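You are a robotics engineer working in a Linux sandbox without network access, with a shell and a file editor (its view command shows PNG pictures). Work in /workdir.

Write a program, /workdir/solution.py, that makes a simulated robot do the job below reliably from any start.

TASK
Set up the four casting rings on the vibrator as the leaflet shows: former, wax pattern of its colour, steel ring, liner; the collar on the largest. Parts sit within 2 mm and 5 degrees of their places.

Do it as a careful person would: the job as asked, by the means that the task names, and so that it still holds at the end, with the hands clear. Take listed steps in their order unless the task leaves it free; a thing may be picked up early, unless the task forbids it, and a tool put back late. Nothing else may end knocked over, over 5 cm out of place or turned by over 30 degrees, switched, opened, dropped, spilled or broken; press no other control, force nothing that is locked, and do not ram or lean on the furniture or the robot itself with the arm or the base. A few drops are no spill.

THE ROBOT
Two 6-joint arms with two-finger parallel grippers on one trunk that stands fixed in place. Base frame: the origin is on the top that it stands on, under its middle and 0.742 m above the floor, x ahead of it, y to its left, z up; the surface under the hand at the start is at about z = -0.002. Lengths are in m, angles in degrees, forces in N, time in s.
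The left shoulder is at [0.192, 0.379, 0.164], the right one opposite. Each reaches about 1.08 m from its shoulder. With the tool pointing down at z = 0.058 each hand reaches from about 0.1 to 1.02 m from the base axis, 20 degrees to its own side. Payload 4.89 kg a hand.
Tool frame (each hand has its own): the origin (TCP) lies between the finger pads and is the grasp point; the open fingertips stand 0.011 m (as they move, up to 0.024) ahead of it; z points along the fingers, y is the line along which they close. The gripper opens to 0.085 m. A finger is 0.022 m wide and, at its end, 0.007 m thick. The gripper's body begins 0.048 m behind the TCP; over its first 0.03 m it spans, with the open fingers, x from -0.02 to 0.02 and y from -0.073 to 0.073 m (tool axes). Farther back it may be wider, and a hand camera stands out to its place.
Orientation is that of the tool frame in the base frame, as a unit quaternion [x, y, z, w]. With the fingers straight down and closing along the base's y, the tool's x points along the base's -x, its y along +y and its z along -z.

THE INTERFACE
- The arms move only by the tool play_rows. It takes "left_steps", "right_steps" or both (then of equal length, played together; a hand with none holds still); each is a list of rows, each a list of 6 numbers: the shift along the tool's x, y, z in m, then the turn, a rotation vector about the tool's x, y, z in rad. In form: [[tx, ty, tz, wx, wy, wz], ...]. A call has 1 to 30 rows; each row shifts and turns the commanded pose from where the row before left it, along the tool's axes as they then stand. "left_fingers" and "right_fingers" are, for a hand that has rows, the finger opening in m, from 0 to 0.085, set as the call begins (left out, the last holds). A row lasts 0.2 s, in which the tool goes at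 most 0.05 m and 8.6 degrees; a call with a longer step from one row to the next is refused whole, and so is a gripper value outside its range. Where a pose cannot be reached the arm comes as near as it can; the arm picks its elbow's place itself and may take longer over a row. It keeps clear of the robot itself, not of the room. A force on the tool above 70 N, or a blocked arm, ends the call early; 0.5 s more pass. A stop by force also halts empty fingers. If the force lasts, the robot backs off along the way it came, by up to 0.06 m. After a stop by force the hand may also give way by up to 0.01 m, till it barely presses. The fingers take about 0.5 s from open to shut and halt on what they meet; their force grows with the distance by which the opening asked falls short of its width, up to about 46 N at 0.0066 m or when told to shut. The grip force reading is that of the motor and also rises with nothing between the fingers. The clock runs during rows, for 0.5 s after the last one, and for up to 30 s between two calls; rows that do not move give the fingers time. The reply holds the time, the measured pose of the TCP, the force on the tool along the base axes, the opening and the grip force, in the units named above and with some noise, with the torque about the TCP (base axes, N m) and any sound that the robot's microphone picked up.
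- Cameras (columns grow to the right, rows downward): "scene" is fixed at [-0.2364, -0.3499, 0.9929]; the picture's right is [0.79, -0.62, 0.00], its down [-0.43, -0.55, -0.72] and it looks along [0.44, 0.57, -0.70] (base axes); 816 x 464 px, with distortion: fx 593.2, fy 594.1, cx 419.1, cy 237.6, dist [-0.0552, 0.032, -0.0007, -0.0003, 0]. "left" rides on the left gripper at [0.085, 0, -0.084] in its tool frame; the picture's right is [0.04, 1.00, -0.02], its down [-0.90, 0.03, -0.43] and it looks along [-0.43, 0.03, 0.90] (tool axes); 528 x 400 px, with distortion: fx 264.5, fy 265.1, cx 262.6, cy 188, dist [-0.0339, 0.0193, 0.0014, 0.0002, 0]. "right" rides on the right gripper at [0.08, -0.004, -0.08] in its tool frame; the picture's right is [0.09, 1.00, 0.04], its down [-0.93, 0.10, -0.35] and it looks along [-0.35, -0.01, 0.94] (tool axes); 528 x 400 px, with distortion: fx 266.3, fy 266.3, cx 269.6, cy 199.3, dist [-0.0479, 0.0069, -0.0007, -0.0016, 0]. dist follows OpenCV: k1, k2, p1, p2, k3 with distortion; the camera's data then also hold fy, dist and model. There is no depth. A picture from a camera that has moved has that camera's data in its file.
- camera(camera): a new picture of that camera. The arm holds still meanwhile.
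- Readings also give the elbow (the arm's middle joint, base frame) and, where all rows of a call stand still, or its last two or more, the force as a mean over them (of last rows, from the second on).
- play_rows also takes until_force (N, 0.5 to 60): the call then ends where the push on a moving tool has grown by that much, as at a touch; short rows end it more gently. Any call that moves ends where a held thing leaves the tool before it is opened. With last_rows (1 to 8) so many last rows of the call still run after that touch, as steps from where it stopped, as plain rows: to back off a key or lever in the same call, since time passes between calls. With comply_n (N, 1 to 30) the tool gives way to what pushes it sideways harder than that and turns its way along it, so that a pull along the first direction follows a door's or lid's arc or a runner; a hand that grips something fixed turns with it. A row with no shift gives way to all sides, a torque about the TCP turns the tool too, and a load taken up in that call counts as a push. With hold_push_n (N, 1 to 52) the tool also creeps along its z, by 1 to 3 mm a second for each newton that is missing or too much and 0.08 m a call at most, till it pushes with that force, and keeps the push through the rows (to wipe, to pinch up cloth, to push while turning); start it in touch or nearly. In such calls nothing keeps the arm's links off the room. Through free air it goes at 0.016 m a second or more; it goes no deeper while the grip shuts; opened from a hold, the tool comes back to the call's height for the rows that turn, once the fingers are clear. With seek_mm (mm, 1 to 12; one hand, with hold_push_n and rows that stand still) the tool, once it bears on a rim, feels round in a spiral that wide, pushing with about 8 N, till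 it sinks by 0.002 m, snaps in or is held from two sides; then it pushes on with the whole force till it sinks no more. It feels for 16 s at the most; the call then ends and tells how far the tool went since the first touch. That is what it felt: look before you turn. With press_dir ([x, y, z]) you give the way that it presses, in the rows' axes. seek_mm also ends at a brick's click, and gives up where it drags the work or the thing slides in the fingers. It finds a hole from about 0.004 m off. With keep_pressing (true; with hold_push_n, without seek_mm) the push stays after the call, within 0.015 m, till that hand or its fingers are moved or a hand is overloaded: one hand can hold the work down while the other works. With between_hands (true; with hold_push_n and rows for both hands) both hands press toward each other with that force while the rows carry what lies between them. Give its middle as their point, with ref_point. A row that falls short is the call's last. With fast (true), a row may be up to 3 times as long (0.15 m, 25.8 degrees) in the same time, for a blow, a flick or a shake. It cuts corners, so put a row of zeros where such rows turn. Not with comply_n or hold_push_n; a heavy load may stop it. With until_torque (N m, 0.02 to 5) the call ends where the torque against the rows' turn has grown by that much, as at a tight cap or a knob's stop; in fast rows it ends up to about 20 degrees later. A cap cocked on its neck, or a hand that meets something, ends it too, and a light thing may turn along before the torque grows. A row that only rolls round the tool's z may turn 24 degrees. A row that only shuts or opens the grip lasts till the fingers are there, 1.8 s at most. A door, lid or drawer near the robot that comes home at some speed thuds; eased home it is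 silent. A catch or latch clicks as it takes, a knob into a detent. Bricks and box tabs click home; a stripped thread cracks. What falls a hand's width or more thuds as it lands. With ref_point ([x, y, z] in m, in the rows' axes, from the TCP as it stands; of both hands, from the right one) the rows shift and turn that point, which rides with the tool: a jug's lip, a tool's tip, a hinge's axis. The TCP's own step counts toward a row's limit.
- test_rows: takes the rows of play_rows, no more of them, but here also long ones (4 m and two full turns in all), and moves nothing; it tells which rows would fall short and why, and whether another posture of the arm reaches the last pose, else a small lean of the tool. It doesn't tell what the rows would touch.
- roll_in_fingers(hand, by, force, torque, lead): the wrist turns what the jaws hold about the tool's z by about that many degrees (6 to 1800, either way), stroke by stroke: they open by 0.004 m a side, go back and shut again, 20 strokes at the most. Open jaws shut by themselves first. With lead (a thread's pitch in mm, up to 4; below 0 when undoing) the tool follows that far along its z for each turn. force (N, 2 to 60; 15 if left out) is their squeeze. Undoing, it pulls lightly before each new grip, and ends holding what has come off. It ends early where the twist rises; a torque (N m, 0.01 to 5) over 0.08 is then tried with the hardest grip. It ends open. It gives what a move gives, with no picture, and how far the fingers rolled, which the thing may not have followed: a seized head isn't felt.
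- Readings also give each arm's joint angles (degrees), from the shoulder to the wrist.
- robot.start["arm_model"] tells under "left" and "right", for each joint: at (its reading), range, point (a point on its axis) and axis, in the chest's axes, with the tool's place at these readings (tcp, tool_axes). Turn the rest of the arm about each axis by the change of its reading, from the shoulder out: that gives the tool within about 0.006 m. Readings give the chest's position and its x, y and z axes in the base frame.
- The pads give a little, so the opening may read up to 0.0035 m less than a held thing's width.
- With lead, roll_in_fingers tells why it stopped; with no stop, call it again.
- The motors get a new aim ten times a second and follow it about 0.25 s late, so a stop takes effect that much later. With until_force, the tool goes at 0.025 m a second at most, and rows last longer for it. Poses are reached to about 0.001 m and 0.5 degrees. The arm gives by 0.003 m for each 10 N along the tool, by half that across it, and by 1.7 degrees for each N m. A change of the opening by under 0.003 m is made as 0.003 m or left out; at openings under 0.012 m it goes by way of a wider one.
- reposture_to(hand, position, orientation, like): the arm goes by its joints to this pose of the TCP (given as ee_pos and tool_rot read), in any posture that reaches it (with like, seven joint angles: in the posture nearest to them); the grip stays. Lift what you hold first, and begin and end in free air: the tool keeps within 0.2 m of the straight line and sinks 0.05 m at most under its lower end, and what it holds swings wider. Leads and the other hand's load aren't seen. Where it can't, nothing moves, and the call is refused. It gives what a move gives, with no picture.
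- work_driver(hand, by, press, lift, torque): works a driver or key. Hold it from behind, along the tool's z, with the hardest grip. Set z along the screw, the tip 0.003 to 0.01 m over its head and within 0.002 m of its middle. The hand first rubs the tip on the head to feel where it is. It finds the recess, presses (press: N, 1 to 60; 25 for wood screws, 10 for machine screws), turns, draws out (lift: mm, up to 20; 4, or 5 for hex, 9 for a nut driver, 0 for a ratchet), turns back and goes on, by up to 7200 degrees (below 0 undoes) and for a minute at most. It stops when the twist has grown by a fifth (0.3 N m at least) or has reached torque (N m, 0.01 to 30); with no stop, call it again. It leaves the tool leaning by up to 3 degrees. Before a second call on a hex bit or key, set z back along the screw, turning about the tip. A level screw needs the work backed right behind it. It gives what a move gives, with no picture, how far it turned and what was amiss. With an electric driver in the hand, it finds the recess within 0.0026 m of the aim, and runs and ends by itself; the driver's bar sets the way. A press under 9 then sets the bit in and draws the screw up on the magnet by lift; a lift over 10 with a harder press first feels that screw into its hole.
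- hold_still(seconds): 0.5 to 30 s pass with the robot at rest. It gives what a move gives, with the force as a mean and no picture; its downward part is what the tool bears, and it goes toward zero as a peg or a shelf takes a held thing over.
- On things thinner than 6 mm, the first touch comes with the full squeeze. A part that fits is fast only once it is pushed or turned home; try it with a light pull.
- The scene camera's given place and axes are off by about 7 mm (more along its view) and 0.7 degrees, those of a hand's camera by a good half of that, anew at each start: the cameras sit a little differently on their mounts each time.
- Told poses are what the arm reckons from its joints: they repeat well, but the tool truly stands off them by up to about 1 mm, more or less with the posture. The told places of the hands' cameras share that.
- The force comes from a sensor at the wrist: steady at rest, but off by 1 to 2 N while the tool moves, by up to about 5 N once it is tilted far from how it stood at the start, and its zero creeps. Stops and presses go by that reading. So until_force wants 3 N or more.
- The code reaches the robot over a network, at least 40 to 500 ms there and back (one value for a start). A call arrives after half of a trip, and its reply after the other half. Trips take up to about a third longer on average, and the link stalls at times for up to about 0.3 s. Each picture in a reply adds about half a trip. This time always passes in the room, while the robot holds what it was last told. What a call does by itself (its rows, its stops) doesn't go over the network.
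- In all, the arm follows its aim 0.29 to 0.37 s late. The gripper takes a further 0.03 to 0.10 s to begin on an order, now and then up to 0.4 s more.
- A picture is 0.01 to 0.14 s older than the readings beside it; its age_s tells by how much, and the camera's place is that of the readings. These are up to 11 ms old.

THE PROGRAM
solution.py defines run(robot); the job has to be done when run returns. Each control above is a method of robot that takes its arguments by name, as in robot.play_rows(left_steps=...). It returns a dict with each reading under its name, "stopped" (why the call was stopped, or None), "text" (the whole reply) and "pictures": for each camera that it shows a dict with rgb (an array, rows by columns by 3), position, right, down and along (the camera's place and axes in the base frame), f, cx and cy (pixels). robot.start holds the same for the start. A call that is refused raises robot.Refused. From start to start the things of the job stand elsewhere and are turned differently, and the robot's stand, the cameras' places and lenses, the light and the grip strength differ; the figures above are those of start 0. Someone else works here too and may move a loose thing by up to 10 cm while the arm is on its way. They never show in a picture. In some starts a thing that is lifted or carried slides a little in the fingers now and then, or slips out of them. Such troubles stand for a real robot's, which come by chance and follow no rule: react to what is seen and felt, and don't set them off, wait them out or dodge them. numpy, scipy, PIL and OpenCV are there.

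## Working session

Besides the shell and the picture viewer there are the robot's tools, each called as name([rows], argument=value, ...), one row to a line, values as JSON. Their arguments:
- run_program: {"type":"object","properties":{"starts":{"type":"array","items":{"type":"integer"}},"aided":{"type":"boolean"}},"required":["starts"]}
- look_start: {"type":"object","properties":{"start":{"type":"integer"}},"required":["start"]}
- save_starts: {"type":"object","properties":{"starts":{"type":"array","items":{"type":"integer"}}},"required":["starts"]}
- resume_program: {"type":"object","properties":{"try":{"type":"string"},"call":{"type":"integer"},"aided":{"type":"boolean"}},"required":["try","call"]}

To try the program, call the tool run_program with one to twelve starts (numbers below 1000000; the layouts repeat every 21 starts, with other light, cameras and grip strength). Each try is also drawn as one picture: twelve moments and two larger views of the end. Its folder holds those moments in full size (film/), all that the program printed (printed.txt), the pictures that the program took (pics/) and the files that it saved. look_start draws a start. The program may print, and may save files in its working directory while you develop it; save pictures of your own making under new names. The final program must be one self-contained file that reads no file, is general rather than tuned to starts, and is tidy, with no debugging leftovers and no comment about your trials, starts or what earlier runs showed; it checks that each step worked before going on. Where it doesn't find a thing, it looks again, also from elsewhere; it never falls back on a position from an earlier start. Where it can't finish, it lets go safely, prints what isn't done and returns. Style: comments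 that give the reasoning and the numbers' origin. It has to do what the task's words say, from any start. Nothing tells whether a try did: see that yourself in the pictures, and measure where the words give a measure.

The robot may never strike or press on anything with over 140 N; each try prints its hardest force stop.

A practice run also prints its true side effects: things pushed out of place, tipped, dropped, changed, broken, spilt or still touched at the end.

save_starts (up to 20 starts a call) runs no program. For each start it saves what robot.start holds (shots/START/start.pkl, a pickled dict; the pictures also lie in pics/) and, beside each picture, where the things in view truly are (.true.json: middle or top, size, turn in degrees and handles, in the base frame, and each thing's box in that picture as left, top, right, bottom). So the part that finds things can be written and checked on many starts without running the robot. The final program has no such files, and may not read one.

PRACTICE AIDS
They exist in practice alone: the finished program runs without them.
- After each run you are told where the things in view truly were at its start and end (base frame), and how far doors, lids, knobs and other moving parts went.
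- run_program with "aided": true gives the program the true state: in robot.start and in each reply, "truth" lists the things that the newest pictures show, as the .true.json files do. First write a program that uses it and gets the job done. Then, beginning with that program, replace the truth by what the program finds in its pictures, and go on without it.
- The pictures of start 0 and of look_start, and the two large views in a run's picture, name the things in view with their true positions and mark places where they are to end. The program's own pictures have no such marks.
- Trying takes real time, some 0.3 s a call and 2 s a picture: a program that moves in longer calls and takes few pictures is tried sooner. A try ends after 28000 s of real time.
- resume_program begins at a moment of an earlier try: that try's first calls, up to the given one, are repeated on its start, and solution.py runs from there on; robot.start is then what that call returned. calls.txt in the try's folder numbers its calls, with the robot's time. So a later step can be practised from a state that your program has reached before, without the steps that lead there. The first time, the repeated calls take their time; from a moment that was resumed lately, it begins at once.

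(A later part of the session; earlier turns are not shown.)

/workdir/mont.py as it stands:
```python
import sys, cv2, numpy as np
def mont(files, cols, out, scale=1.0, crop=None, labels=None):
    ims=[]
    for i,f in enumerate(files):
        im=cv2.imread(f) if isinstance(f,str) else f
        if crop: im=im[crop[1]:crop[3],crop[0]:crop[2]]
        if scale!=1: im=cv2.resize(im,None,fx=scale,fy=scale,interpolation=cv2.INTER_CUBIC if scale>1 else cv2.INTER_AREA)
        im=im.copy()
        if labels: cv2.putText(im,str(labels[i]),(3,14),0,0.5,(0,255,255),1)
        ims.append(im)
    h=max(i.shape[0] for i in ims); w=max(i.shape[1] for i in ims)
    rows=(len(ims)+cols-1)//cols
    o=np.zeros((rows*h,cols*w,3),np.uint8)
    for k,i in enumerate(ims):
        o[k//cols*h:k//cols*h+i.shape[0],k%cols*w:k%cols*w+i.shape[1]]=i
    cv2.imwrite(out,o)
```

```bash
cd /workdir; grep -v "^\[\]" runs/006_start7/out.txt | grep -v -E "^(left_|right_|time)" | sed -e "s/'size.*'yaw/'yaw/; s/, 'box.*//; s/^left t//" | cut -c1-190 | sed -n 6,66p; python3 - <<'E'
import pickle,cv2
from mont import *
L=pickle.load(open('runs/006_start7/log.pkl','rb'))
ims=[o['pictures'][h]['rgb'][::-1,::-1,::-1][120:400,124:404] for tag,h,o,last in L if h=='right' and tag!='aim']
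mont(ims,4,'tmp/a.png',1.7)
E
```

```text
 12.8 to [0.42 0.62 0.33] err [-0.7 -0.2  0. ] [0.23 0.11 0.  ] None [-1.1, 1.2, 0.4] 0.0851 0.1 []
 14.8 to [0.373 0.563 0.14 ] err [-0.2  0.6  0. ] [0.24 0.22 0.22] None [-1.3, 1.2, 0.5] 0.0236 0.1 []
 16.1 to [0.373  0.563  0.0725] err [-0.8  0.7 -0.2] [0.13 0.34 0.22] None [-0.9, 1.2, 0.6] 0.0236 0.0 []
[{'name': 'yellow wax pattern', 'centre': [0.373, 0.563, 0.027], 'yaw': -94.0, 'tilt': 0, 'foot_top_z': [0.011, 0.042]}]
 19.1 to [0.373  0.563  0.0425] err [-0.9  0.8  0.5] [0.24 0.22 0.22] None [-2.2, 0.2, 3.9] 0.0236 0.4 []
[{'name': 'yellow wax pattern', 'centre': [0.373, 0.563, 0.027], 'yaw': -94.0, 'tilt': 0, 'foot_top_z': [0.011, 0.042]}]
fing 0.013999999999999999 0.0137 0.2 [-2.4, -0.2, 4.7] [0.3722, 0.5637, 0.0433] None
fing 0.006999999999999999 0.0085 27.6 [-2.3, -0.1, 3.6] [0.3722, 0.5635, 0.0433] None
[{'name': 'yellow wax pattern', 'centre': [0.373, 0.563, 0.027], 'yaw': -94.0, 'tilt': 0, 'foot_top_z': [0.011, 0.042]}]
 27.1 to [0.373  0.563  0.0725] err [-0.3  0.3  0.2] [0.12 0.11 0.1 ] None [-1.7, 0.6, -0.2] 0.0079 26.3 []
[{'name': 'yellow wax pattern', 'centre': [0.373, 0.563, 0.056], 'yaw': -94.0, 'tilt': 0, 'foot_top_z': [0.04, 0.071]}]
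 30.6 to [0.373  0.563  0.2906] err [-0.5   0.3  -0.49] [ 0.11 -0.    0.1 ] None [-1.3, 1.1, -0.3] 0.0079 26.2 []
 34.7 to [0.3553 0.3711 0.2906] err [-0.91  0.47 -0.69] [0.1  0.05 0.05] None [-1.5, 1.2, -0.2] 0.0079 26.0 []
 36.4 to [0.3553 0.2211 0.2806] err [-1.41  0.87 -0.29] [ 0.26 -0.01  0.05] None [-0.9, 1.0, 0.0] 0.0079 26.8 []
[{'name': 'yellow wax pattern', 'centre': [0.354, 0.221, 0.263], 'yaw': 140.0, 'tilt': 0, 'foot_top_z': [0.248, 0.279]}]
 39.2 to [0.3553 0.2211 0.3306] err [-0.81  0.87 -0.29] [ 0.05 -0.1   0.05] None [-1.4, 0.7, -0.9] 0.0079 26.4 []
[{'name': 'yellow wax pattern', 'centre': [0.354, 0.221, 0.313], 'yaw': 140.0, 'tilt': 0, 'foot_top_z': [0.297, 0.329]}]
 42.4 to [0.3553 0.3711 0.3306] err [-0.71  0.17 -0.79] [-0.1  -0.05  0.05] None [-1.4, 0.7, 0.5] 0.0079 26.8 []
 46.7 to [0.373  0.563  0.2506] err [-0.5   0.4  -0.39] [ 0.11  0.11 -0.11] None [-1.2, 0.6, -0.3] 0.0079 26.6 []
 48.0 to [0.373 0.563 0.2  ] err [-0.3  0.8 -0.7] [0.01 0.23 0.1 ] None [-1.6, 1.3, 0.7] 0.0079 26.4 []
 49.6 to [0.373  0.563  0.0575] err [-1.   0.4  0. ] [0.01 0.23 0.1 ] None [-1.3, 1.1, 0.0] 0.0079 26.8 []
[{'name': 'yellow wax pattern', 'centre': [0.372, 0.563, 0.041], 'yaw': -94.0, 'tilt': 0, 'foot_top_z': [0.025, 0.056]}]
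 55.3 to [0.373  0.563  0.0395] err [-0.4  0.8  4. ] [0.01 0.23 0.1 ] stopped in row 17 (left hand): the force on the tool changed by as much as was asked; the commanded pose now lies on the
after zero rows [0.3726, 0.5638, 0.0435] [-1.2, 1.1, 0.4]
fing 0.023 0.0229 0.1 [-1.5, 1.0, 0.1] [0.3726, 0.5638, 0.0435] None
[{'name': 'yellow wax pattern', 'centre': [0.373, 0.564, 0.027], 'yaw': -94.0, 'tilt': 0, 'foot_top_z': [0.011, 0.042]}]
 61.2 to [0.373 0.563 0.14 ] err [-0.3 -0.1  0.2] [0.12 0.11 0.1 ] None [-1.4, 1.3, -0.3] 0.0229 0.1 []
 64.5 to [0.294 0.568 0.14 ] err [-0.1 -0.2 -0.2] [-0.01 -0.32 -0.13] None [-0.7, 1.0, -0.1] 0.0229 0.0 []
 65.7 to [0.294  0.568  0.0725] err [-0.5 -0.8 -0.2] [-0.17 -0.16 -0.21] None [-1.2, 1.2, -0.1] 0.0229 0.0 []
[{'name': 'green wax pattern', 'centre': [0.294, 0.568, 0.027], 'yaw': -94.0, 'tilt': 0, 'foot_top_z': [0.011, 0.042]}]
 68.7 to [0.294  0.568  0.0425] err [ 0.1 -0.2  0.8] [-0.01 -0.16 -0.21] None [-2.2, 0.3, 3.6] 0.0229 0.0 []
[{'name': 'green wax pattern', 'centre': [0.294, 0.568, 0.027], 'yaw': -94.0, 'tilt': 0, 'foot_top_z': [0.011, 0.042]}]
fing 0.013999999999999999 0.014 0.3 [-2.5, 0.9, 4.1] [0.2939, 0.5677, 0.0435] None
fing 0.006999999999999999 0.0112 27.1 [-2.4, 0.6, 4.0] [0.2938, 0.5677, 0.0435] None
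[{'name': 'green wax pattern', 'centre': [0.294, 0.568, 0.027], 'yaw': -94.0, 'tilt': 0, 'foot_top_z': [0.011, 0.042]}]
 76.8 to [0.294  0.568  0.0725] err [-0.5 -0.5  0.1] [-0.01 -0.16 -0.21] None [-1.6, 1.1, -0.7] 0.0112 27.4 []
[{'name': 'green wax pattern', 'centre': [0.294, 0.568, 0.056], 'yaw': -94.0, 'tilt': 0, 'foot_top_z': [0.04, 0.071]}]
 80.3 to [0.294  0.568  0.2906] err [-0.1  -0.7  -0.39] [ 0.08 -0.08 -0.21] None [-1.4, 1.4, -1.4] 0.0112 27.2 []
 84.4 to [0.3553 0.3711 0.2906] err [-12.51  39.07  -0.79] [ -0.37  -0.3  -28.21] None [-1.3, 1.6, -0.3] 0.0112 27.6 []
 85.5 to [0.3553 0.2211 0.2806] err [-18.01 182.97   9.41] [ -0.37  -0.3  -28.32] None [-1.2, 1.5, 0.0] 0.0112 26.9 []
[{'name': 'green wax pattern', 'centre': [0.337, 0.404, 0.273], 'yaw': 22.0, 'tilt': 1, 'foot_top_z': [0.257, 0.289]}]
 88.3 to [0.3553 0.2211 0.3306] err [-18.61 183.37   8.91] [ -0.32  -0.41 -28.32] None [-1.4, 1.0, -0.4] 0.0112 27.1 []
[{'name': 'green wax pattern', 'centre': [0.336, 0.404, 0.323], 'yaw': 22.0, 'tilt': 1, 'foot_top_z': [0.307, 0.339]}]
 91.5 to [0.3553 0.3711 0.3306] err [ 53.49 166.07   8.01] [ -0.63  -0.29 -28.32] None [-1.6, 0.8, -0.4] 0.0112 27.6 []
 92.9 to [0.294  0.568  0.2506] err [119.4   -4.1   77.61] [   0.15   -0.75 -141.57] None [-0.8, 1.1, -0.2] 0.0112 27.0 []
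 94.0 to [0.294 0.568 0.2  ] err [118.9  -3.3 128.1] [ -0.6    0.43 132.79] None [-1.2, 0.8, 0.6] 0.0112 27.0 []
 95.7 to [0.294  0.568  0.0575] err [119.9  -4.9 127.6] [ -0.49   0.53 132.79] None [-0.8, 1.0, 0.1] 0.0112 26.5 []
[{'name': 'green wax pattern', 'centre': [0.413, 0.563, 0.169], 'yaw': 39.0, 'tilt': 1, 'foot_top_z': [0.153, 0.184]}]
 101.7 to [0.294  0.568  0.0395] err [119.5  -4.3 127.9] [ -1.2    0.86 132.79] None [-1.6, 0.8, 0.4] 0.0112 27.1 []
after zero rows [0.4135, 0.5638, 0.1675] [-1.5, 1.2, 0.3]
fing 0.023 0.0229 0.0 [-1.4, 1.0, 0.5] [0.4135, 0.5638, 0.1675] None
[{'name': 'green wax pattern', 'centre': [0.37, 0.528, 0.013], 'yaw': -167.0, 'tilt': 109, 'foot_top_z': [-0.003, 0.028]}]
 107.2 to [0.294 0.568 0.14 ] err [120.1  -5.2  27.4] [ -1.2    0.86 132.28] None [-1.5, 1.4, -0.3] 0.0229 0.0 []
 110.4 to [0.412 0.559 0.14 ] err [-71.1  96.7  24.7] [ -1.28   0.77 132.3 ] None [-1.5, 1.4, 0.0] 0.0317 0.0 []
 111.7 to [0.412  0.559  0.0813] err [-70.1   95.3   25.06] [ -1.13   0.91 132.4 ] None [-1.2, 1.4, 0.0] 0.0317 0.0 []
[{'name': 'blue wax pattern', 'centre': [0.412, 0.559, 0.027], 'yaw': -94.0, 'tilt': 0, 'foot_top_z': [0.011, 0.042]}]
 114.7 to [0.412  0.559  0.0513] err [-70.5   95.4   25.06] [ -1.13   0.91 132.4 ] None [-1.7, 1.3, 0.0] 0.0317 0.0 []
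[{'name': 'blue wax pattern', 'centre': [0.412, 0.559, 0.027], 'yaw': -94.0, 'tilt': 0, 'foot_top_z': [0.011, 0.042]}]
fing 0.023 0.0229 0.1 [-1.6, 1.3, 0.0] [0.3415, 0.6543, 0.0763] None
fing 0.016 0.0157 0.0 [-1.4, 1.5, 0.1] [0.3414, 0.6543, 0.0763] None
[{'name': 'blue wax pattern', 'centre': [0.412, 0.559, 0.027], 'yaw': -94.0, 'tilt': 0, 'foot_top_z': [0.011, 0.042]}]
```

View /workdir/tmp/a.png

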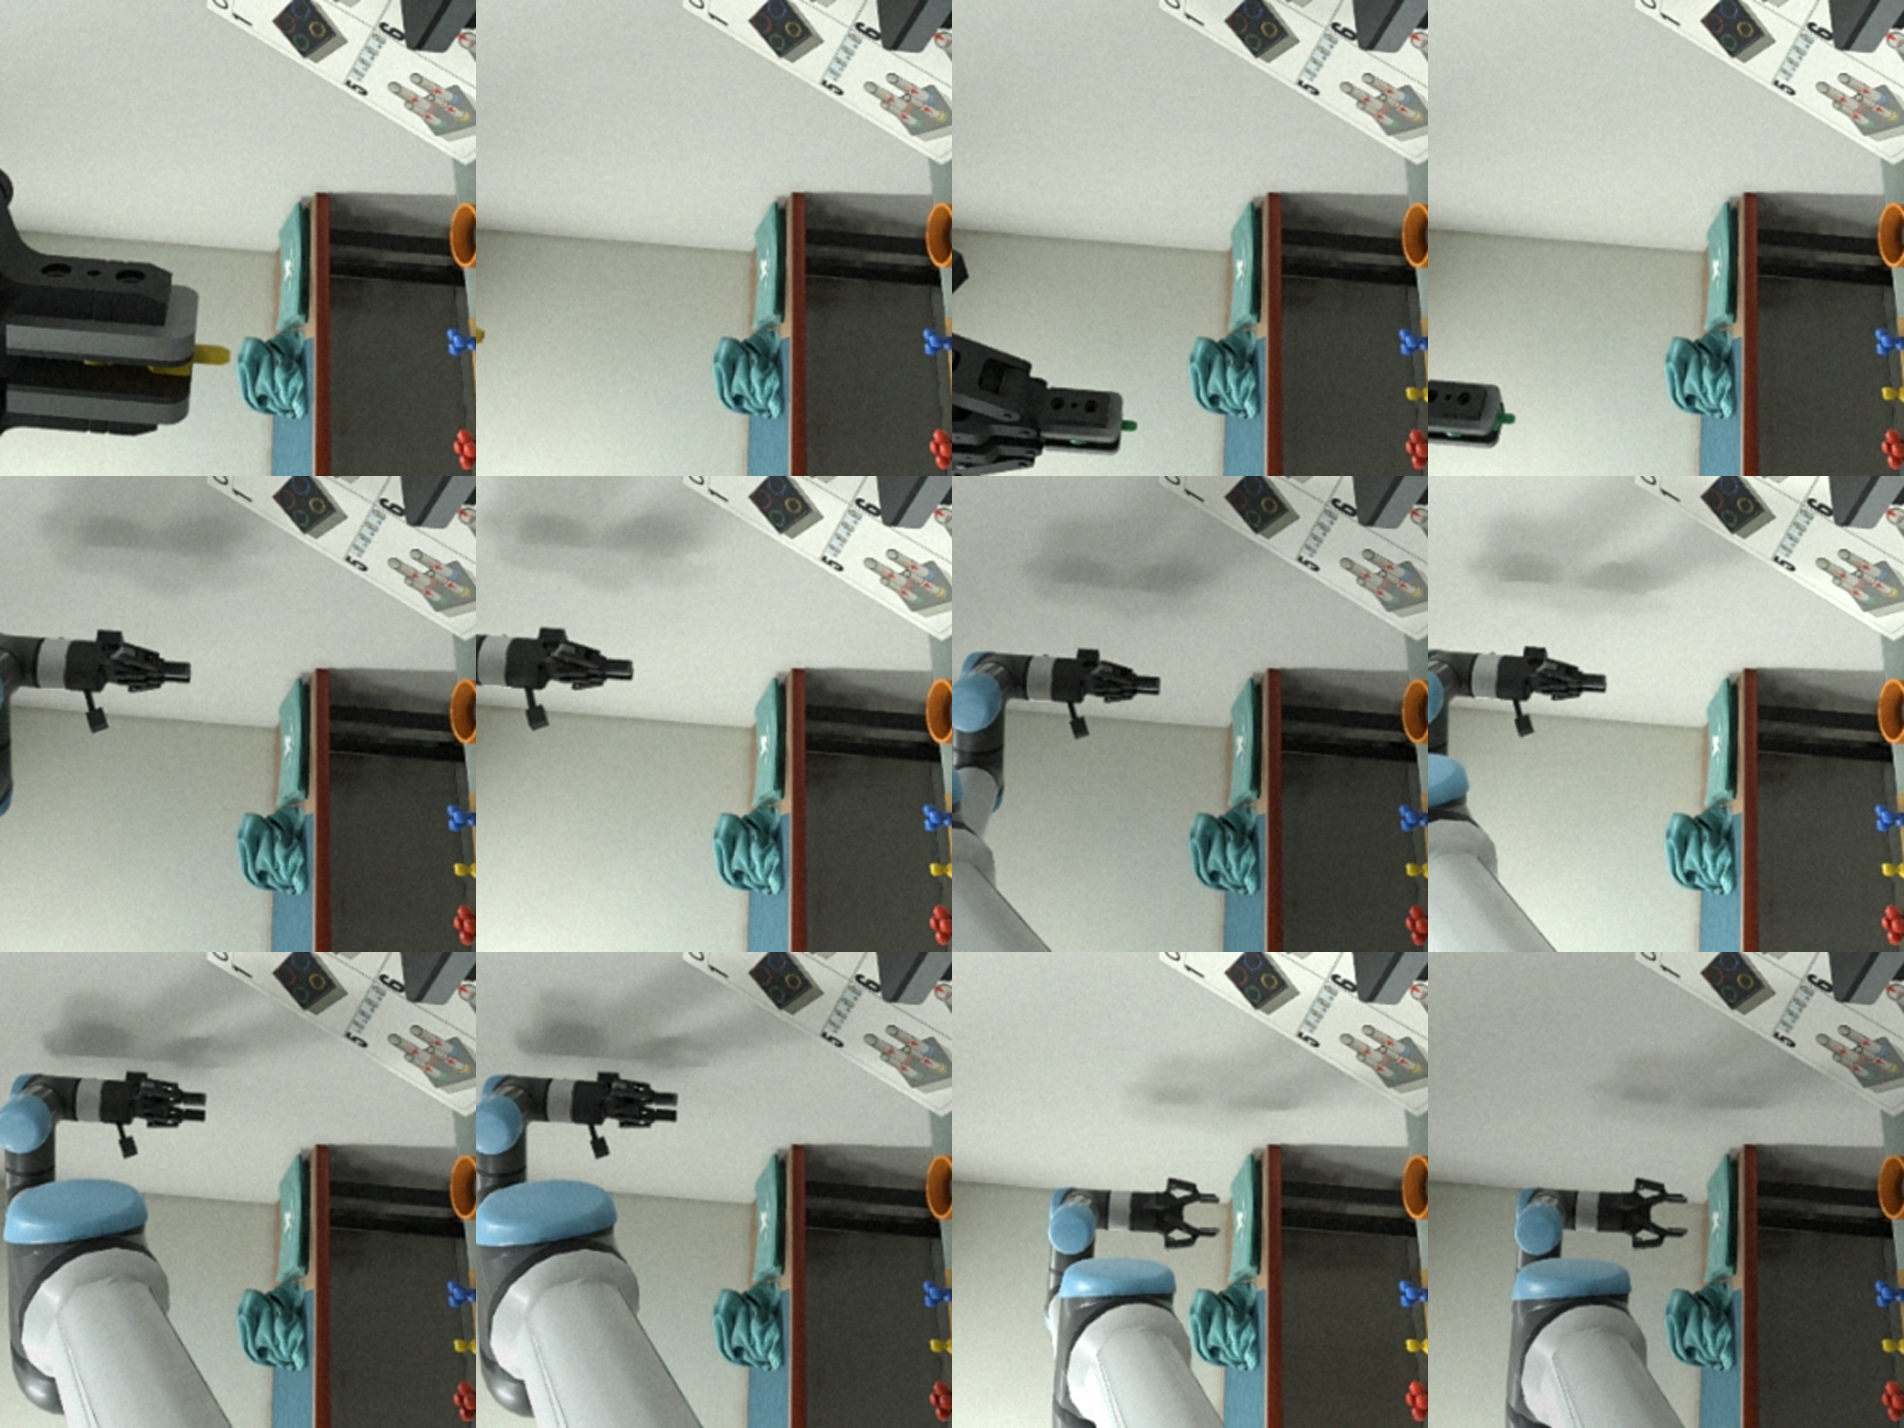

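```bash
cd /workdir; grep -m1 -o "stopped in row.*" runs/006_start7/out.txt | cut -c1-400; cat > base_dev.py <<'E'
import numpy as np, pickle, os, time, sys
from scipy.spatial.transform import Rotation as Ro
R0=np.diag([-1.,1.,-1.])
def ori(yaw=0,tilt=0,roll=0):
    return Ro.from_euler('z',yaw,degrees=True).as_matrix()@R0@Ro.from_euler('y',tilt,degrees=True).as_matrix()@Ro.from_euler('x',roll,degrees=True).as_matrix()
def tip(w): return .011+np.sqrt(.0575**2-(w/2-.0057)**2)-.044
class Dev:
    def __init__(s,robot):
        s.r=robot; s.last=robot.start; s.log=[]; sys.stdout=open('out.txt','w',buffering=1)
    def meas(s,h): return np.array(s.last[h+'_ee_pos']),Ro.from_quat(s.last[h+'_tool_rot']).as_matrix()
    def rows(s,h,p,R,step=0.04,ang=8):
        p0,Ra=s.meas(h); p=np.array(p,float)
        rv=Ro.from_matrix(Ra.T@R).as_rotvec() if R is not None else np.zeros(3)
        n=int(max(1,np.ceil(np.linalg.norm(p-p0)/step),np.ceil(np.degrees(np.linalg.norm(rv))/ang)))
        out=[]
        for i in range(n):
            Ri=Ra@Ro.from_rotvec(rv*i/n).as_matrix()
            out.append(list(map(float,Ri.T@(p-p0)/n))+list(map(float,rv/n)))
        return out
    def go(s,h,p,R,step=0.04,fingers=None,**kw):
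        rows=s.rows(h,p,R,step)
        if fingers is not None: kw[h+'_fingers']=float(fingers)
        for i in range(0,len(rows),30):
            s.last=s.r.play_rows(**{h+'_steps':rows[i:i+30]},**kw)
            if s.last['stopped']: break
        pm,Rm=s.meas(h)
        print(h,'t',s.last['time'],'to',np.round(p,4),'err',np.round((pm-p)*1000,2),(s.last['stopped'] or '')[:60],s.last[h+'_force'],s.last[h+'_grip_width'],s.last[h+'_grasp_force'])
        return s.last
    def fing(s,h,w):
        s.last=s.r.play_rows(**{h+'_steps':[[0]*6]*2,h+'_fingers':float(w)}); return s.last[h+'_grip_width'],s.last[h+'_grasp_force']
    def pic(s,h,tag=''):
        o=s.r.camera(camera=h); s.log.append((tag,h,o,s.last)); return o
    def save(s): pickle.dump(s.log,open('log.pkl','wb'))
E
cat base_dev.py > solution.py; cat >> solution.py <<'E'
def run(robot):
    d=Dev(robot)
    T={t['name']:t for t in robot.start['truth']}
    s=T['large casting ring']['size'][2]/.054
    limit={.053:10,.057:19,.050:23,.055:30}[T['large casting ring']['size'][2]]; print('GRIP limit',limit,'s',s)
    def pic(h,tag):
        d.last=robot.hold_still(seconds=0.5)
        o=d.pic(h,tag); print([(t['centre'],t['tilt']) for t in o['truth'] if t['name']==tag]); return o
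    p=d.meas('right')[0]; d.go('right',[p[0],p[1],0.36],ori()); d.go('right',[0.40,0.0,0.36],ori(-90)); d.go('right',[0.40,0.17,0.18],ori(-90,90)); d.go('right',[0.40,0.2,0.18],ori(-90,115))
    c=d.pic('right','aim')['pictures']['right']; show=c['position']+0.145*c['along']-0.02*c['down']; print(show,c['position'],c['along'])
    p=d.meas('left')[0]; d.go('left',[p[0],p[1],0.33],ori()); d.go('left',[0.46,0.62,0.33],ori()); d.go('left',[0.46,0.62,0.2],ori())
    T.update({t['name']:t for t in d.pic('left')['truth']})
    for n,yaw,w,depth in (('yellow wax pattern',0,.011,.022),('green wax pattern',-90,.011,.022),('blue wax pattern',0,.019,.015),('red wax pattern',-45,.021,.015),('orange overflow collar',0,.058,.010),('red rubber former',-20,.0585,.012)):
        w*=s; yaw+=T['red wax pattern']['yaw']+90
        c=T[n]['centre']; z=T[n]['foot_top_z'][1]-depth*s+tip(w)
        if 'former' in n and limit!=10: continue
        d.go('left',[c[0],c[1],0.14],ori(yaw),fingers=w+.012)
        d.go('left',[c[0],c[1],z+.03],ori(yaw)); pic('left',n)
        d.go('left',[c[0],c[1],z+.002],ori(yaw),step=.01)
        for i in range(3): d.go('left',[c[0],c[1],z],None)
        pic('left',n)
        for a in np.arange(w+.0015,w-.007,-.0004):
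            d.fing('left',w+.006); g,f=d.fing('left',a); print('GRIP',n[:6],round(w*1000,1),round(a*1000,1),g,f,d.last['left_force'])
            if f>limit: break
        pic('left',n)
        d.go('left',[c[0],c[1],z+.03],ori(yaw),step=.005); pic('left',n); print('GRIP up',d.last['left_grip_width'],d.last['left_grasp_force'])
        if limit==10:
            d.go('left',[c[0],c[1],show[2]+.04],ori(yaw))
            d.go('left',[show[0],show[1]+.15,show[2]+.04],ori(-90))
            d.go('left',[show[0],show[1],show[2]+.02],ori(-90)); pic('right',n)
            d.go('left',[show[0],show[1]-.02,show[2]+.02],ori(-90,-35)); pic('right',n)
            d.go('left',[show[0],show[1]+.15,show[2]+.08],ori(-90))
            d.go('left',[c[0],c[1],.2],ori(yaw))
        d.go('left',[c[0],c[1],z+.015],ori(yaw)); d.go('left',[c[0],c[1],z+.01],ori(yaw)); pic('left',n)
        o=d.go('left',[c[0],c[1],z],ori(yaw),step=.001,until_force=4)
        d.fing('left',w+.012); pic('left',n)
        d.go('left',[c[0],c[1],.14],ori(yaw))
    p=np.array([.40,.36,.15]); d.go('left',p,ori()); rng=np.random.default_rng(0)
    for k in range(5):
        p=p+np.r_[rng.uniform(-.001,.001,2),-.002]; print('fine')
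        for i in range(3): d.go('left',p,None)
    d.save()
E
```

```text
stopped in row 17 (left hand): the force on the tool changed by as much as was asked; the commanded pose now lies on the row's line, as far along as the tool got [-1.2, 1.2, 0.6] 0.0079 26.6 []
```

run_program(starts=[7,0,13,9], aided=true)

```text
start 7: the program ran to its end; ended at 569 s after 413 calls; force stops 0; side effects: wj pattern large broken; picture: runs/007_start7/film.png
truly, at the start (base frame, m): red rubber former middle [0.482, 0.408, 0.009], turned -93.0 degrees; red wax pattern middle [0.333, 0.565, 0.027], turned -94.0 degrees; large casting ring middle [0.477, 0.219, 0.026], turned -104.0 degrees; large ring liner middle [0.306, 0.161, 0.025], turned -114.0 degrees; blue wax pattern middle [0.412, 0.559, 0.027], turned -94.0 degrees; medium casting ring middle [0.223, 0.35, 0.025], turned -87.0 degrees; medium ring liner middle [0.36, 0.227, 0.023], turned -77.0 degrees; green rubber former middle [0.437, 0.488, 0.009], turned -108.0 degrees; green wax pattern middle [0.294, 0.568, 0.027], turned -94.0 degrees; small casting ring middle [0.238, 0.251, 0.023], turned -98.0 degrees; small ring liner middle [0.463, 0.156, 0.022], turned -107.0 degrees; yellow rubber former middle [0.352, 0.503, 0.009], turned -112.0 degrees; yellow wax pattern middle [0.373, 0.563, 0.027], turned -94.0 degrees; mini casting ring middle [0.468, 0.307, 0.022], turned -88.0 degrees; mini ring liner middle [0.235, 0.151, 0.02], turned -78.0 degrees; orange overflow collar middle [0.505, 0.557, 0.01], turned 171.0 degrees
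truly, at the end (base frame, m): red rubber former middle [0.481, 0.409, 0.009], turned -96.0 degrees; red wax pattern middle [0.332, 0.565, 0.027], turned -94.0 degrees; large casting ring middle [0.477, 0.219, 0.026], turned -104.0 degrees; large ring liner middle [0.306, 0.161, 0.025], turned -114.0 degrees; blue rubber former middle [0.205, 0.455, 0.009], turned -114.0 degrees; blue wax pattern middle [0.411, 0.559, 0.027], turned -94.0 degrees; medium casting ring middle [0.223, 0.35, 0.025], turned -87.0 degrees; medium ring liner middle [0.36, 0.227, 0.023], turned -77.0 degrees; green rubber former middle [0.437, 0.488, 0.009], turned -108.0 degrees; green wax pattern middle [0.294, 0.568, 0.027], turned -94.0 degrees; small casting ring middle [0.238, 0.251, 0.023], turned -98.0 degrees; small ring liner middle [0.463, 0.156, 0.022], turned -107.0 degrees; yellow rubber former middle [0.352, 0.503, 0.009], turned -112.0 degrees; yellow wax pattern middle [0.373, 0.563, 0.027], turned -94.0 degrees; mini casting ring middle [0.468, 0.307, 0.022], turned -88.0 degrees; mini ring liner middle [0.235, 0.151, 0.02], turned -78.0 degrees

start 0: the program crashed; ended at 290 s after 221 calls; force stops 0; side effects: wj pattern mini broken; picture: runs/007_start0/film.png
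truly, at the start (base frame, m): red rubber former middle [0.433, 0.449, 0.008], turned -98.0 degrees; red wax pattern middle [0.357, 0.525, 0.027], turned -98.0 degrees; large casting ring middle [0.489, 0.262, 0.027], turned -115.0 degrees; large ring liner middle [0.311, 0.117, 0.025], turned -119.0 degrees; blue rubber former middle [0.23, 0.426, 0.008], turned -124.0 degrees; blue wax pattern middle [0.441, 0.511, 0.027], turned -98.0 degrees; medium casting ring middle [0.312, 0.194, 0.025], turned -95.0 degrees; medium ring liner middle [0.413, 0.177, 0.023], turned -97.0 degrees; green rubber former middle [0.516, 0.416, 0.008], turned -84.0 degrees; green wax pattern middle [0.315, 0.531, 0.027], turned -98.0 degrees; small casting ring middle [0.192, 0.287, 0.023], turned -70.0 degrees; small ring liner middle [0.449, 0.084, 0.022], turned -135.0 degrees; yellow rubber former middle [0.348, 0.469, 0.008], turned -102.0 degrees; yellow wax pattern middle [0.399, 0.519, 0.027], turned -98.0 degrees; mini casting ring middle [0.48, 0.173, 0.022], turned -80.0 degrees; mini ring liner middle [0.212, 0.177, 0.02], turned -122.0 degrees
truly, at the end (base frame, m): red rubber former middle [0.433, 0.449, 0.008], turned -98.0 degrees; red wax pattern middle [0.358, 0.526, 0.027], turned -98.0 degrees; large casting ring middle [0.489, 0.262, 0.027], turned -115.0 degrees; large ring liner middle [0.311, 0.117, 0.025], turned -119.0 degrees; blue rubber former middle [0.23, 0.426, 0.008], turned -124.0 degrees; blue wax pattern middle [0.44, 0.511, 0.027], turned -98.0 degrees; medium casting ring middle [0.312, 0.194, 0.025], turned -95.0 degrees; medium ring liner middle [0.413, 0.177, 0.023], turned -97.0 degrees; green rubber former middle [0.516, 0.416,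 0.008], turned -84.0 degrees; green wax pattern middle [0.316, 0.532, 0.027], turned -98.0 degrees; small casting ring middle [0.192, 0.287, 0.023], turned -70.0 degrees; small ring liner middle [0.449, 0.084, 0.022], turned -135.0 degrees; yellow rubber former middle [0.348, 0.469, 0.008], turned -102.0 degrees; yellow wax pattern middle [0.399, 0.518, 0.027], turned -98.0 degrees; mini casting ring middle [0.48, 0.173, 0.022], turned -80.0 degrees; mini ring liner middle [0.212, 0.177, 0.02], turned -122.0 degrees
Traceback (most recent call last):
  File "solution.py", line 48, in run
    c=T[n]['centre']; z=T[n]['foot_top_z'][1]-depth*s+tip(w)
      ~^^^
KeyError: 'orange overflow collar'

start 13: the program ran to its end; ended at 359 s after 305 calls; force stops 0; side effects: wj pattern large broken; wj pattern mini broken; picture: runs/007_start13/film.png
truly, at the start (base frame, m): red rubber former middle [0.497, 0.352, 0.004], turned -89.0 degrees; red wax pattern middle [0.365, 0.556, 0.021], turned -97.0 degrees; large casting ring middle [0.499, 0.264, 0.02], turned -97.0 degrees; large ring liner middle [0.248, 0.24, 0.019], turned -111.0 degrees; blue rubber former middle [0.262, 0.511, 0.004], turned -83.0 degrees; blue wax pattern middle [0.438, 0.546, 0.021], turned -97.0 degrees; medium casting ring middle [0.232, 0.354, 0.019], turned -84.0 degrees; medium ring liner middle [0.393, 0.163, 0.017], turned -103.0 degrees; green rubber former middle [0.493, 0.467, 0.004], turned -81.0 degrees; green wax pattern middle [0.328, 0.56, 0.021], turned -97.0 degrees; small casting ring middle [0.311, 0.222, 0.017], turned -116.0 degrees; small ring liner middle [0.512, 0.113, 0.016], turned -83.0 degrees; yellow rubber former middle [0.367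, 0.497, 0.004], turned -120.0 degrees; yellow wax pattern middle [0.401, 0.552, 0.021], turned -97.0 degrees; mini casting ring middle [0.405, 0.213, 0.016], turned -97.0 degrees; orange overflow collar middle [0.546, 0.533, 0.005], turned 172.0 degrees
truly, at the end (base frame, m): red rubber former middle [0.497, 0.352, 0.004], turned -89.0 degrees; red wax pattern middle [0.365, 0.556, 0.021], turned -97.0 degrees; large casting ring middle [0.499, 0.264, 0.02], turned -97.0 degrees; large ring liner middle [0.248, 0.24, 0.019], turned -111.0 degrees; blue rubber former middle [0.262, 0.511, 0.004], turned -83.0 degrees; blue wax pattern middle [0.438, 0.546, 0.021], turned -97.0 degrees; medium casting ring middle [0.232, 0.354, 0.019], turned -84.0 degrees; medium ring liner middle [0.393, 0.163, 0.017], turned -103.0 degrees; green rubber former middle [0.493, 0.467, 0.004], turned -81.0 degrees; green wax pattern middle [0.327, 0.56, 0.021], turned -96.0 degrees; small casting ring middle [0.311, 0.222, 0.017], turned -116.0 degrees; small ring liner middle [0.512, 0.113, 0.016], turned -83.0 degrees; yellow rubber former middle [0.367, 0.497, 0.004], turned -120.0 degrees; yellow wax pattern middle [0.401, 0.552, 0.021], turned -96.0 degrees; mini casting ring middle [0.405, 0.213, 0.016], turned -97.0 degrees; orange overflow collar middle [0.546, 0.532, 0.005], turned 171.0 degrees

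start 9: the program crashed; ended at 346 s after 281 calls; force stops 0; side effects: none; picture: runs/007_start9/film.png
truly, at the start (base frame, m): red rubber former middle [0.442, 0.473, 0.005], turned -98.0 degrees; red wax pattern middle [0.366, 0.549, 0.023], turned -98.0 degrees; large casting ring middle [0.492, 0.236, 0.023], turned -95.0 degrees; large ring liner middle [0.334, 0.141, 0.021], turned -93.0 degrees; blue rubber former middle [0.222, 0.503, 0.005], turned -82.0 degrees; blue wax pattern middle [0.447, 0.536, 0.023], turned -98.0 degrees; medium casting ring middle [0.336, 0.22, 0.021], turned -98.0 degrees; medium ring liner middle [0.406, 0.138, 0.02], turned -78.0 degrees; green rubber former middle [0.518, 0.428, 0.005], turned -70.0 degrees; green wax pattern middle [0.325, 0.555, 0.023], turned -98.0 degrees; small casting ring middle [0.229, 0.287, 0.02], turned -119.0 degrees; small ring liner middle [0.477, 0.098, 0.018], turned -105.0 degrees; yellow rubber former middle [0.238, 0.422, 0.005], turned -64.0 degrees; yellow wax pattern middle [0.406, 0.544, 0.023], turned -98.0 degrees; mini casting ring middle [0.419, 0.212, 0.018], turned -88.0 degrees; mini ring liner middle [0.21, 0.194, 0.017], turned -133.0 degrees
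truly, at the end (base frame, m): red rubber former middle [0.442, 0.473, 0.005], turned -98.0 degrees; red wax pattern middle [0.365, 0.55, 0.023], turned -98.0 degrees; large casting ring middle [0.492, 0.236, 0.023], turned -95.0 degrees; large ring liner middle [0.334, 0.141, 0.021], turned -93.0 degrees; blue rubber former middle [0.222, 0.503, 0.005], turned -82.0 degrees; blue wax pattern middle [0.447, 0.536, 0.023], turned -98.0 degrees; medium casting ring middle [0.336, 0.22, 0.021], turned -98.0 degrees; medium ring liner middle [0.406, 0.138, 0.02], turned -78.0 degrees; green rubber former middle [0.518, 0.428, 0.005], turned -70.0 degrees; green wax pattern middle [0.325, 0.555, 0.023], turned -98.0 degrees; small casting ring middle [0.229, 0.287, 0.02], turned -119.0 degrees; small ring liner middle [0.477, 0.098, 0.018], turned -105.0 degrees; yellow rubber former middle [0.238, 0.422, 0.005], turned -64.0 degrees; yellow wax pattern middle [0.407, 0.543, 0.023], turned -98.0 degrees; mini casting ring middle [0.419, 0.212, 0.018], turned -88.0 degrees; mini ring liner middle [0.21, 0.194, 0.017], turned -133.0 degrees
Traceback (most recent call last):
  File "solution.py", line 48, in run
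    c=T[n]['centre']; z=T[n]['foot_top_z'][1]-depth*s+tip(w)
      ~^^^
KeyError: 'orange overflow collar'
```

```bash
cd /workdir; python3 - <<'E'
import re
for s in (7,0,13,9):
    cur=None
    for l in open(f'runs/007_start{s}/out.txt'):
        if not l.startswith('GRIP'): continue
        if 'limit' in l: print('\n',s,l.strip()); continue
        if ' up ' in l: print(' UP',l.split()[2:]); continue
        m=re.match(r'GRIP (.{6}) ([\d.]+) ([\d.]+) ([\d.]+) ([-\d.]+) (.*)',l)
        if m[1]!=cur: cur=m[1]; print(cur,m[2],end=': ')
        print(f'{m[3]}>{float(m[4])*1000:.1f}/{m[5]}',end=' ')
E
tail -21 runs/007_start7/out.txt | cut -c1-100; sed -n 12,20p runs/007_start7/out.txt | cut -c1-120; python3 - <<'E'
import pickle,cv2
from mont import *
L=pickle.load(open('runs/007_start7/log.pkl','rb'))
ims=[o['pictures'][h]['rgb'][::-1,::-1,::-1][60:360,114:414] for tag,h,o,last in L if h=='right' and tag!='aim']
mont(ims,4,'tmp/a.png',1.6)
E
```

```text
 7 GRIP limit 10 s 0.9814814814814815
yellow 10.8: 12.3>12.4/0.0 11.9>11.5/0.1 11.5>11.5/0.1 11.1>11.5/0.1 10.7>11.2/1.4 10.3>10.8/4.9 9.9>10.8/2.3 9.5>10.8/6.4 9.1>10.8/10.5  UP ['0.0108', '10.1']
green  10.8: 12.3>12.1/0.0 11.9>12.1/0.1 11.5>11.2/0.1 11.1>11.2/0.1 10.7>11.2/0.1 10.3>11.2/3.6 9.9>11.2/7.8 9.5>11.2/10.7  UP ['0.0112', '10.5']
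blue w 18.6: 20.1>20.0/0.0 19.7>20.0/0.1 19.3>19.3/0.0 18.9>19.3/0.0 18.5>18.4/1.5 18.1>18.4/1.1 17.7>18.4/4.0 17.3>18.4/5.9 16.9>18.4/6.7 16.5>18.4/7.3 16.1>18.4/8.8 15.7>18.4/13.0  UP ['0.0184', '13.6']
red wa 20.6: 22.1>22.3/0.2 21.7>21.2/0.1 21.3>21.2/0.1 20.9>21.2/0.1 20.5>20.9/1.7 20.1>20.9/0.8 19.7>20.3/4.2 19.3>20.3/6.1 18.9>18.4/0.0 18.5>18.4/0.1 18.1>18.4/0.1 17.7>17.6/0.1 17.3>17.6/0.0 16.9>16.7/0.9 16.5>16.7/1.0 16.1>16.7/4.8 15.7>16.7/6.4 15.3>16.7/7.1 14.9>16.7/10.1  UP ['0.0167', '9.4']
orange 56.9: 58.4>58.9/0.0 58.0>58.0/0.1 57.6>58.0/0.1 57.2>57.2/0.5 56.8>57.2/0.1 56.4>57.2/0.0 56.0>56.0/0.1 55.6>56.3/0.8 55.2>55.6/0.9 54.8>56.0/1.1 54.4>55.3/0.7 54.0>54.4/0.5 53.6>54.0/1.1 53.2>53.6/0.4 52.8>53.6/0.9 52.4>52.7/1.6 52.0>52.7/1.6 51.6>52.0/1.1 51.2>52.0/0.5 50.8>50.8/0.1 50.4>51.7/0.9 50.0>50.4/0.7  UP ['0.05', '0.1']
red ru 57.4: 58.9>59.2/0.1 58.5>59.2/0.0 58.1>58.0/0.1 57.7>58.0/0.0 57.3>57.2/0.6 56.9>57.2/0.0 56.5>56.3/1.5 56.1>56.9/0.8 55.7>56.0/1.7 55.3>54.4/3.1 54.9>55.3/1.8 54.5>54.7/1.9 54.1>53.6/3.5 53.7>53.3/3.3 53.3>53.6/4.2 52.9>52.7/4.0 52.5>53.3/3.2 52.1>52.7/5.0 51.7>52.4/4.5 51.3>52.4/4.2 50.9>52.0/5.4 50.5>51.7/5.7  UP ['0.0517', '4.3']

 0 GRIP limit 19 s 1.0555555555555556
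yellow 11.6: 13.1>13.3/0.1 12.7>13.3/0.1 12.3>12.1/0.0 11.9>12.1/0.0 11.5>12.1/2.0 11.1>12.1/0.9 10.7>12.1/3.0 10.3>10.9/0.0 9.9>10.4/2.2 9.5>10.4/0.7 9.1>10.4/5.5 8.7>10.4/8.6 8.3>10.0/22.2  UP ['0.01', '22.2']
green  11.6: 13.1>12.8/0.0 12.7>12.8/0.1 12.3>12.1/0.0 11.9>12.1/0.1 11.5>12.1/0.1 11.1>12.1/2.8 10.7>12.1/4.5 10.3>12.1/16.9 9.9>12.1/6.8 9.5>12.1/18.3 9.1>12.1/18.8 8.7>12.1/19.6  UP ['0.0121', '19.3']
blue w 20.1: 21.6>21.6/0.0 21.2>21.6/0.0 20.8>20.7/0.1 20.4>20.7/0.1 20.0>20.1/0.4 19.6>20.1/0.1 19.2>20.1/3.2 18.8>20.1/3.5 18.4>20.1/3.8 18.0>20.1/5.2 17.6>19.6/8.1 17.2>19.6/8.9 16.8>19.6/12.4 16.4>19.6/16.3 16.0>19.6/17.1 15.6>19.6/17.2 15.2>19.6/21.5  UP ['0.0196', '20.6']
red wa 22.2: 23.7>23.6/0.0 23.3>23.6/0.2 22.9>22.4/0.1 22.5>22.4/0.0 22.1>22.4/0.1 21.7>22.4/2.4 21.3>21.9/4.0 20.9>21.9/4.6 20.5>21.9/5.8 20.1>21.9/7.9 19.7>21.9/9.4 19.3>21.9/12.3 18.9>21.9/16.4 18.5>21.9/18.2 18.1>21.9/17.4 17.7>21.9/21.2  UP ['0.0219', '21.2']

 13 GRIP limit 23 s 0.925925925925926
yellow 10.2: 11.7>12.1/0.1 11.3>10.8/0.1 10.9>10.8/0.1 10.5>10.8/0.2 10.1>10.3/2.1 9.7>10.3/0.2 9.3>9.9/7.5 8.9>10.3/6.0 8.5>7.7/24.1  UP ['0.0073', '21.6']
green  10.2: 11.7>12.1/0.6 11.3>11.2/0.1 10.9>10.8/0.1 10.5>10.3/1.2 10.1>10.3/0.6 9.7>10.3/0.4 9.3>10.3/7.4 8.9>10.3/6.3 8.5>10.3/10.9 8.1>10.3/43.0  UP ['0.0103', '43.4']
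blue w 17.6: 19.1>18.7/0.0 18.7>18.7/0.0 18.3>18.0/0.0 17.9>18.0/0.1 17.5>18.0/0.0 17.1>17.2/1.3 16.7>17.2/0.3 16.3>17.2/4.2 15.9>17.2/6.2 15.5>17.2/7.6 15.1>17.2/8.4 14.7>17.2/13.6 14.3>17.2/15.6 13.9>17.2/16.4 13.5>17.2/16.3 13.1>16.7/22.9 12.7>16.7/23.1  UP ['0.0167', '23.3']
red wa 19.4: 20.9>20.9/0.0 20.5>20.5/0.1 20.1>20.9/0.0 19.7>19.6/0.0 19.3>19.6/0.2 18.9>19.1/3.0 18.5>19.1/1.2 18.1>19.1/5.2 17.7>19.1/7.3 17.3>19.1/7.5 16.9>18.7/12.4 16.5>18.7/10.1 16.1>18.7/13.2 15.7>18.5/13.6 15.3>18.5/14.9 14.9>18.0/14.7 14.5>17.2/17.9 14.1>17.2/16.5 13.7>16.7/19.6 13.3>16.7/16.5 12.9>16.5/21.0 12.5>16.1/21.3  UP ['0.0161', '21.5']
orange 53.7: 55.2>54.8/0.2 54.8>54.8/0.1 54.4>54.8/0.0 54.0>53.9/0.1 53.6>53.9/0.1 53.2>53.9/0.1 52.8>52.8/0.2 52.4>52.8/0.0 52.0>52.4/1.0 51.6>52.4/1.5 51.2>51.3/0.3 50.8>51.7/0.1 50.4>50.4/0.8 50.0>50.8/0.8 49.6>49.9/0.9 49.2>49.9/1.2 48.8>49.3/0.6 48.4>48.8/0.6 48.0>48.4/0.8 47.6>48.0/1.5 47.2>47.3/0.6 46.8>47.3/1.5  UP ['0.0473', '0.1']

 9 GRIP limit 30 s 1.0185185185185186
yellow 11.2: 12.7>12.3/0.1 12.3>12.3/0.1 11.9>12.3/0.1 11.5>11.6/0.5 11.1>11.6/0.0 10.7>11.2/2.1 10.3>11.2/2.8 9.9>11.2/2.1 9.5>11.2/3.4 9.1>10.8/14.0 8.7>10.8/6.8 8.3>10.8/14.4 7.9>10.8/15.5 7.5>10.8/14.6 7.1>10.8/15.5 6.7>10.8/15.3 6.3>10.8/18.0 5.9>10.8/17.9 5.5>10.8/18.2 5.1>10.8/19.3 4.7>10.8/19.1 4.3>10.8/24.9  UP ['0.0108', '25.5']
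green  11.2: 12.7>12.3/0.1 12.3>12.3/0.0 11.9>11.6/0.4 11.5>11.6/0.2 11.1>11.6/0.2 10.7>11.6/1.8 10.3>11.6/2.7 9.9>11.6/27.8 9.5>11.6/12.2 9.1>11.6/5.8 8.7>11.6/12.9 8.3>11.6/13.7 7.9>11.6/13.7 7.5>11.6/16.4 7.1>11.6/16.7 6.7>11.6/16.6 6.3>11.6/15.9 5.9>11.6/18.7 5.5>11.6/18.8 5.1>11.6/23.3 4.7>11.6/23.5 4.3>11.6/22.9  UP ['0.0116', '23.5']
blue w 19.4: 20.9>21.3/0.0 20.5>19.9/0.1 20.1>19.9/0.0 19.7>19.9/0.1 19.3>19.2/0.0 18.9>19.2/0.1 18.5>19.2/2.5 18.1>19.2/2.6 17.7>19.2/3.1 17.3>19.2/6.3 16.9>19.2/6.1 16.5>19.2/6.3 16.1>19.2/10.5 15.7>19.2/11.4 15.3>19.2/11.3 14.9>19.2/14.4 14.5>19.2/14.4 14.1>18.8/17.8 13.7>18.8/17.4 13.3>18.8/18.0 12.9>18.8/18.5 12.5>18.8/23.4  UP ['0.0188', '23.8']
red wa 21.4: 22.9>22.8/0.1 22.5>22.8/0.0 22.1>21.7/0.2 21.7>21.7/0.0 21.3>21.7/0.1 20.9>21.7/0.8 20.5>21.3/2.4 20.1>21.3/3.1 19.7>21.3/6.3 19.3>21.3/6.6 18.9>21.3/5.3 18.5>21.3/8.7 18.1>21.3/11.7 17.7>21.3/12.4 17.3>21.3/14.8 16.9>21.3/17.2 16.5>21.3/17.3 16.1>21.3/17.5 15.7>21.3/17.8 15.3>21.3/18.3 14.9>21.3/23.6 14.5>21.3/23.9  UP ['0.0213', '24.2']
left t 552.5 to [0.4  0.36 0.15] err [-0.1  0.7 -0.1]  [-1.4, 1.4, -0.5] 0.0691 0.1
fine
left t 553.5 to [0.4003 0.3595 0.148 ] err [ 0.43 -0.84  0.4 ]  [-2.4, 1.3, 0.0] 0.0691 0.1
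left t 554.6 to [0.4003 0.3595 0.148 ] err [ 0.23  0.26 -0.4 ]  [-2.3, 1.2, 0.2] 0.0691 0.1
left t 555.7 to [0.4003 0.3595 0.148 ] err [0.13 0.36 0.3 ]  [-2.1, 1.4, 0.1] 0.0691 0.1
fine
left t 556.7 to [0.3994 0.3586 0.146 ] err [ 0.04 -0.17 -0.1 ]  [-1.8, 1.4, -0.1] 0.0691 0.1
left t 557.8 to [0.3994 0.3586 0.146 ] err [ 0.04 -0.17 -0.2 ]  [-1.6, 1.5, 0.1] 0.0691 0.1
left t 558.9 to [0.3994 0.3586 0.146 ] err [ 0.04 -0.17 -0.2 ]  [-1.5, 1.4, -0.2] 0.0691 0.0
fine
left t 559.9 to [0.4    0.3594 0.144 ] err [-0.08  0.3   0.8 ]  [-2.3, 1.2, 0.0] 0.0691 0.1
left t 561.0 to [0.4    0.3594 0.144 ] err [-0.18  0.2  -0.3 ]  [-1.9, 1.6, -0.2] 0.0691 0.0
left t 562.1 to [0.4    0.3594 0.144 ] err [ 0.32 -0.4  -0.2 ]  [-1.8, 1.8, 0.3] 0.0691 0.0
fine
left t 563.1 to [0.4002 0.3599 0.142 ] err [-0.3  -0.06  0.7 ]  [-1.6, 1.0, -0.3] 0.0691 0.0
left t 564.2 to [0.4002 0.3599 0.142 ] err [-0.6  -0.16 -0.4 ]  [-1.2, 1.3, 0.0] 0.0691 0.1
left t 565.3 to [0.4002 0.3599 0.142 ] err [ 0.5   0.54 -0.4 ]  [-1.6, 1.5, 0.1] 0.0691 0.1
fine
left t 566.3 to [0.4003 0.3607 0.14  ] err [ 0.32 -0.53  0.7 ]  [-1.4, 1.5, 0.2] 0.0691 0.0
left t 567.4 to [0.4003 0.3607 0.14  ] err [-0.08  0.27 -0.4 ]  [-1.8, 1.8, 0.4] 0.0691 0.0
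left t 568.5 to [0.4003 0.3607 0.14  ] err [ 0.02  0.27 -0.4 ]  [-1.6, 1.8, 0.4] 0.0691 0.1
[([0.373, 0.563, 0.027], 0)]
left t 21.1 to [0.373  0.563  0.0469] err [-0.4  -0.1   0.19]  [-1.5, 0.9, 0.6] 0.0223 0.1
left t 22.2 to [0.373  0.563  0.0449] err [0.5  0.5  0.39]  [-1.1, 1.5, -0.1] 0.0223 0.1
left t 23.2 to [0.373  0.563  0.0449] err [ 0.   -0.9  -0.61]  [-1.4, 1.0, 0.3] 0.0223 0.1
left t 24.3 to [0.373  0.563  0.0449] err [-0.5   0.4   0.39]  [-1.5, 0.8, 0.0] 0.0223 0.0
[([0.373, 0.563, 0.027], 0)]
GRIP yellow 10.8 12.3 0.0124 0.0 [-1.3, 0.7, 0.0]
GRIP yellow 10.8 11.9 0.0115 0.1 [-1.5, 0.7, -0.1]
GRIP yellow 10.8 11.5 0.0115 0.1 [-1.4, 0.8, -0.2]
```

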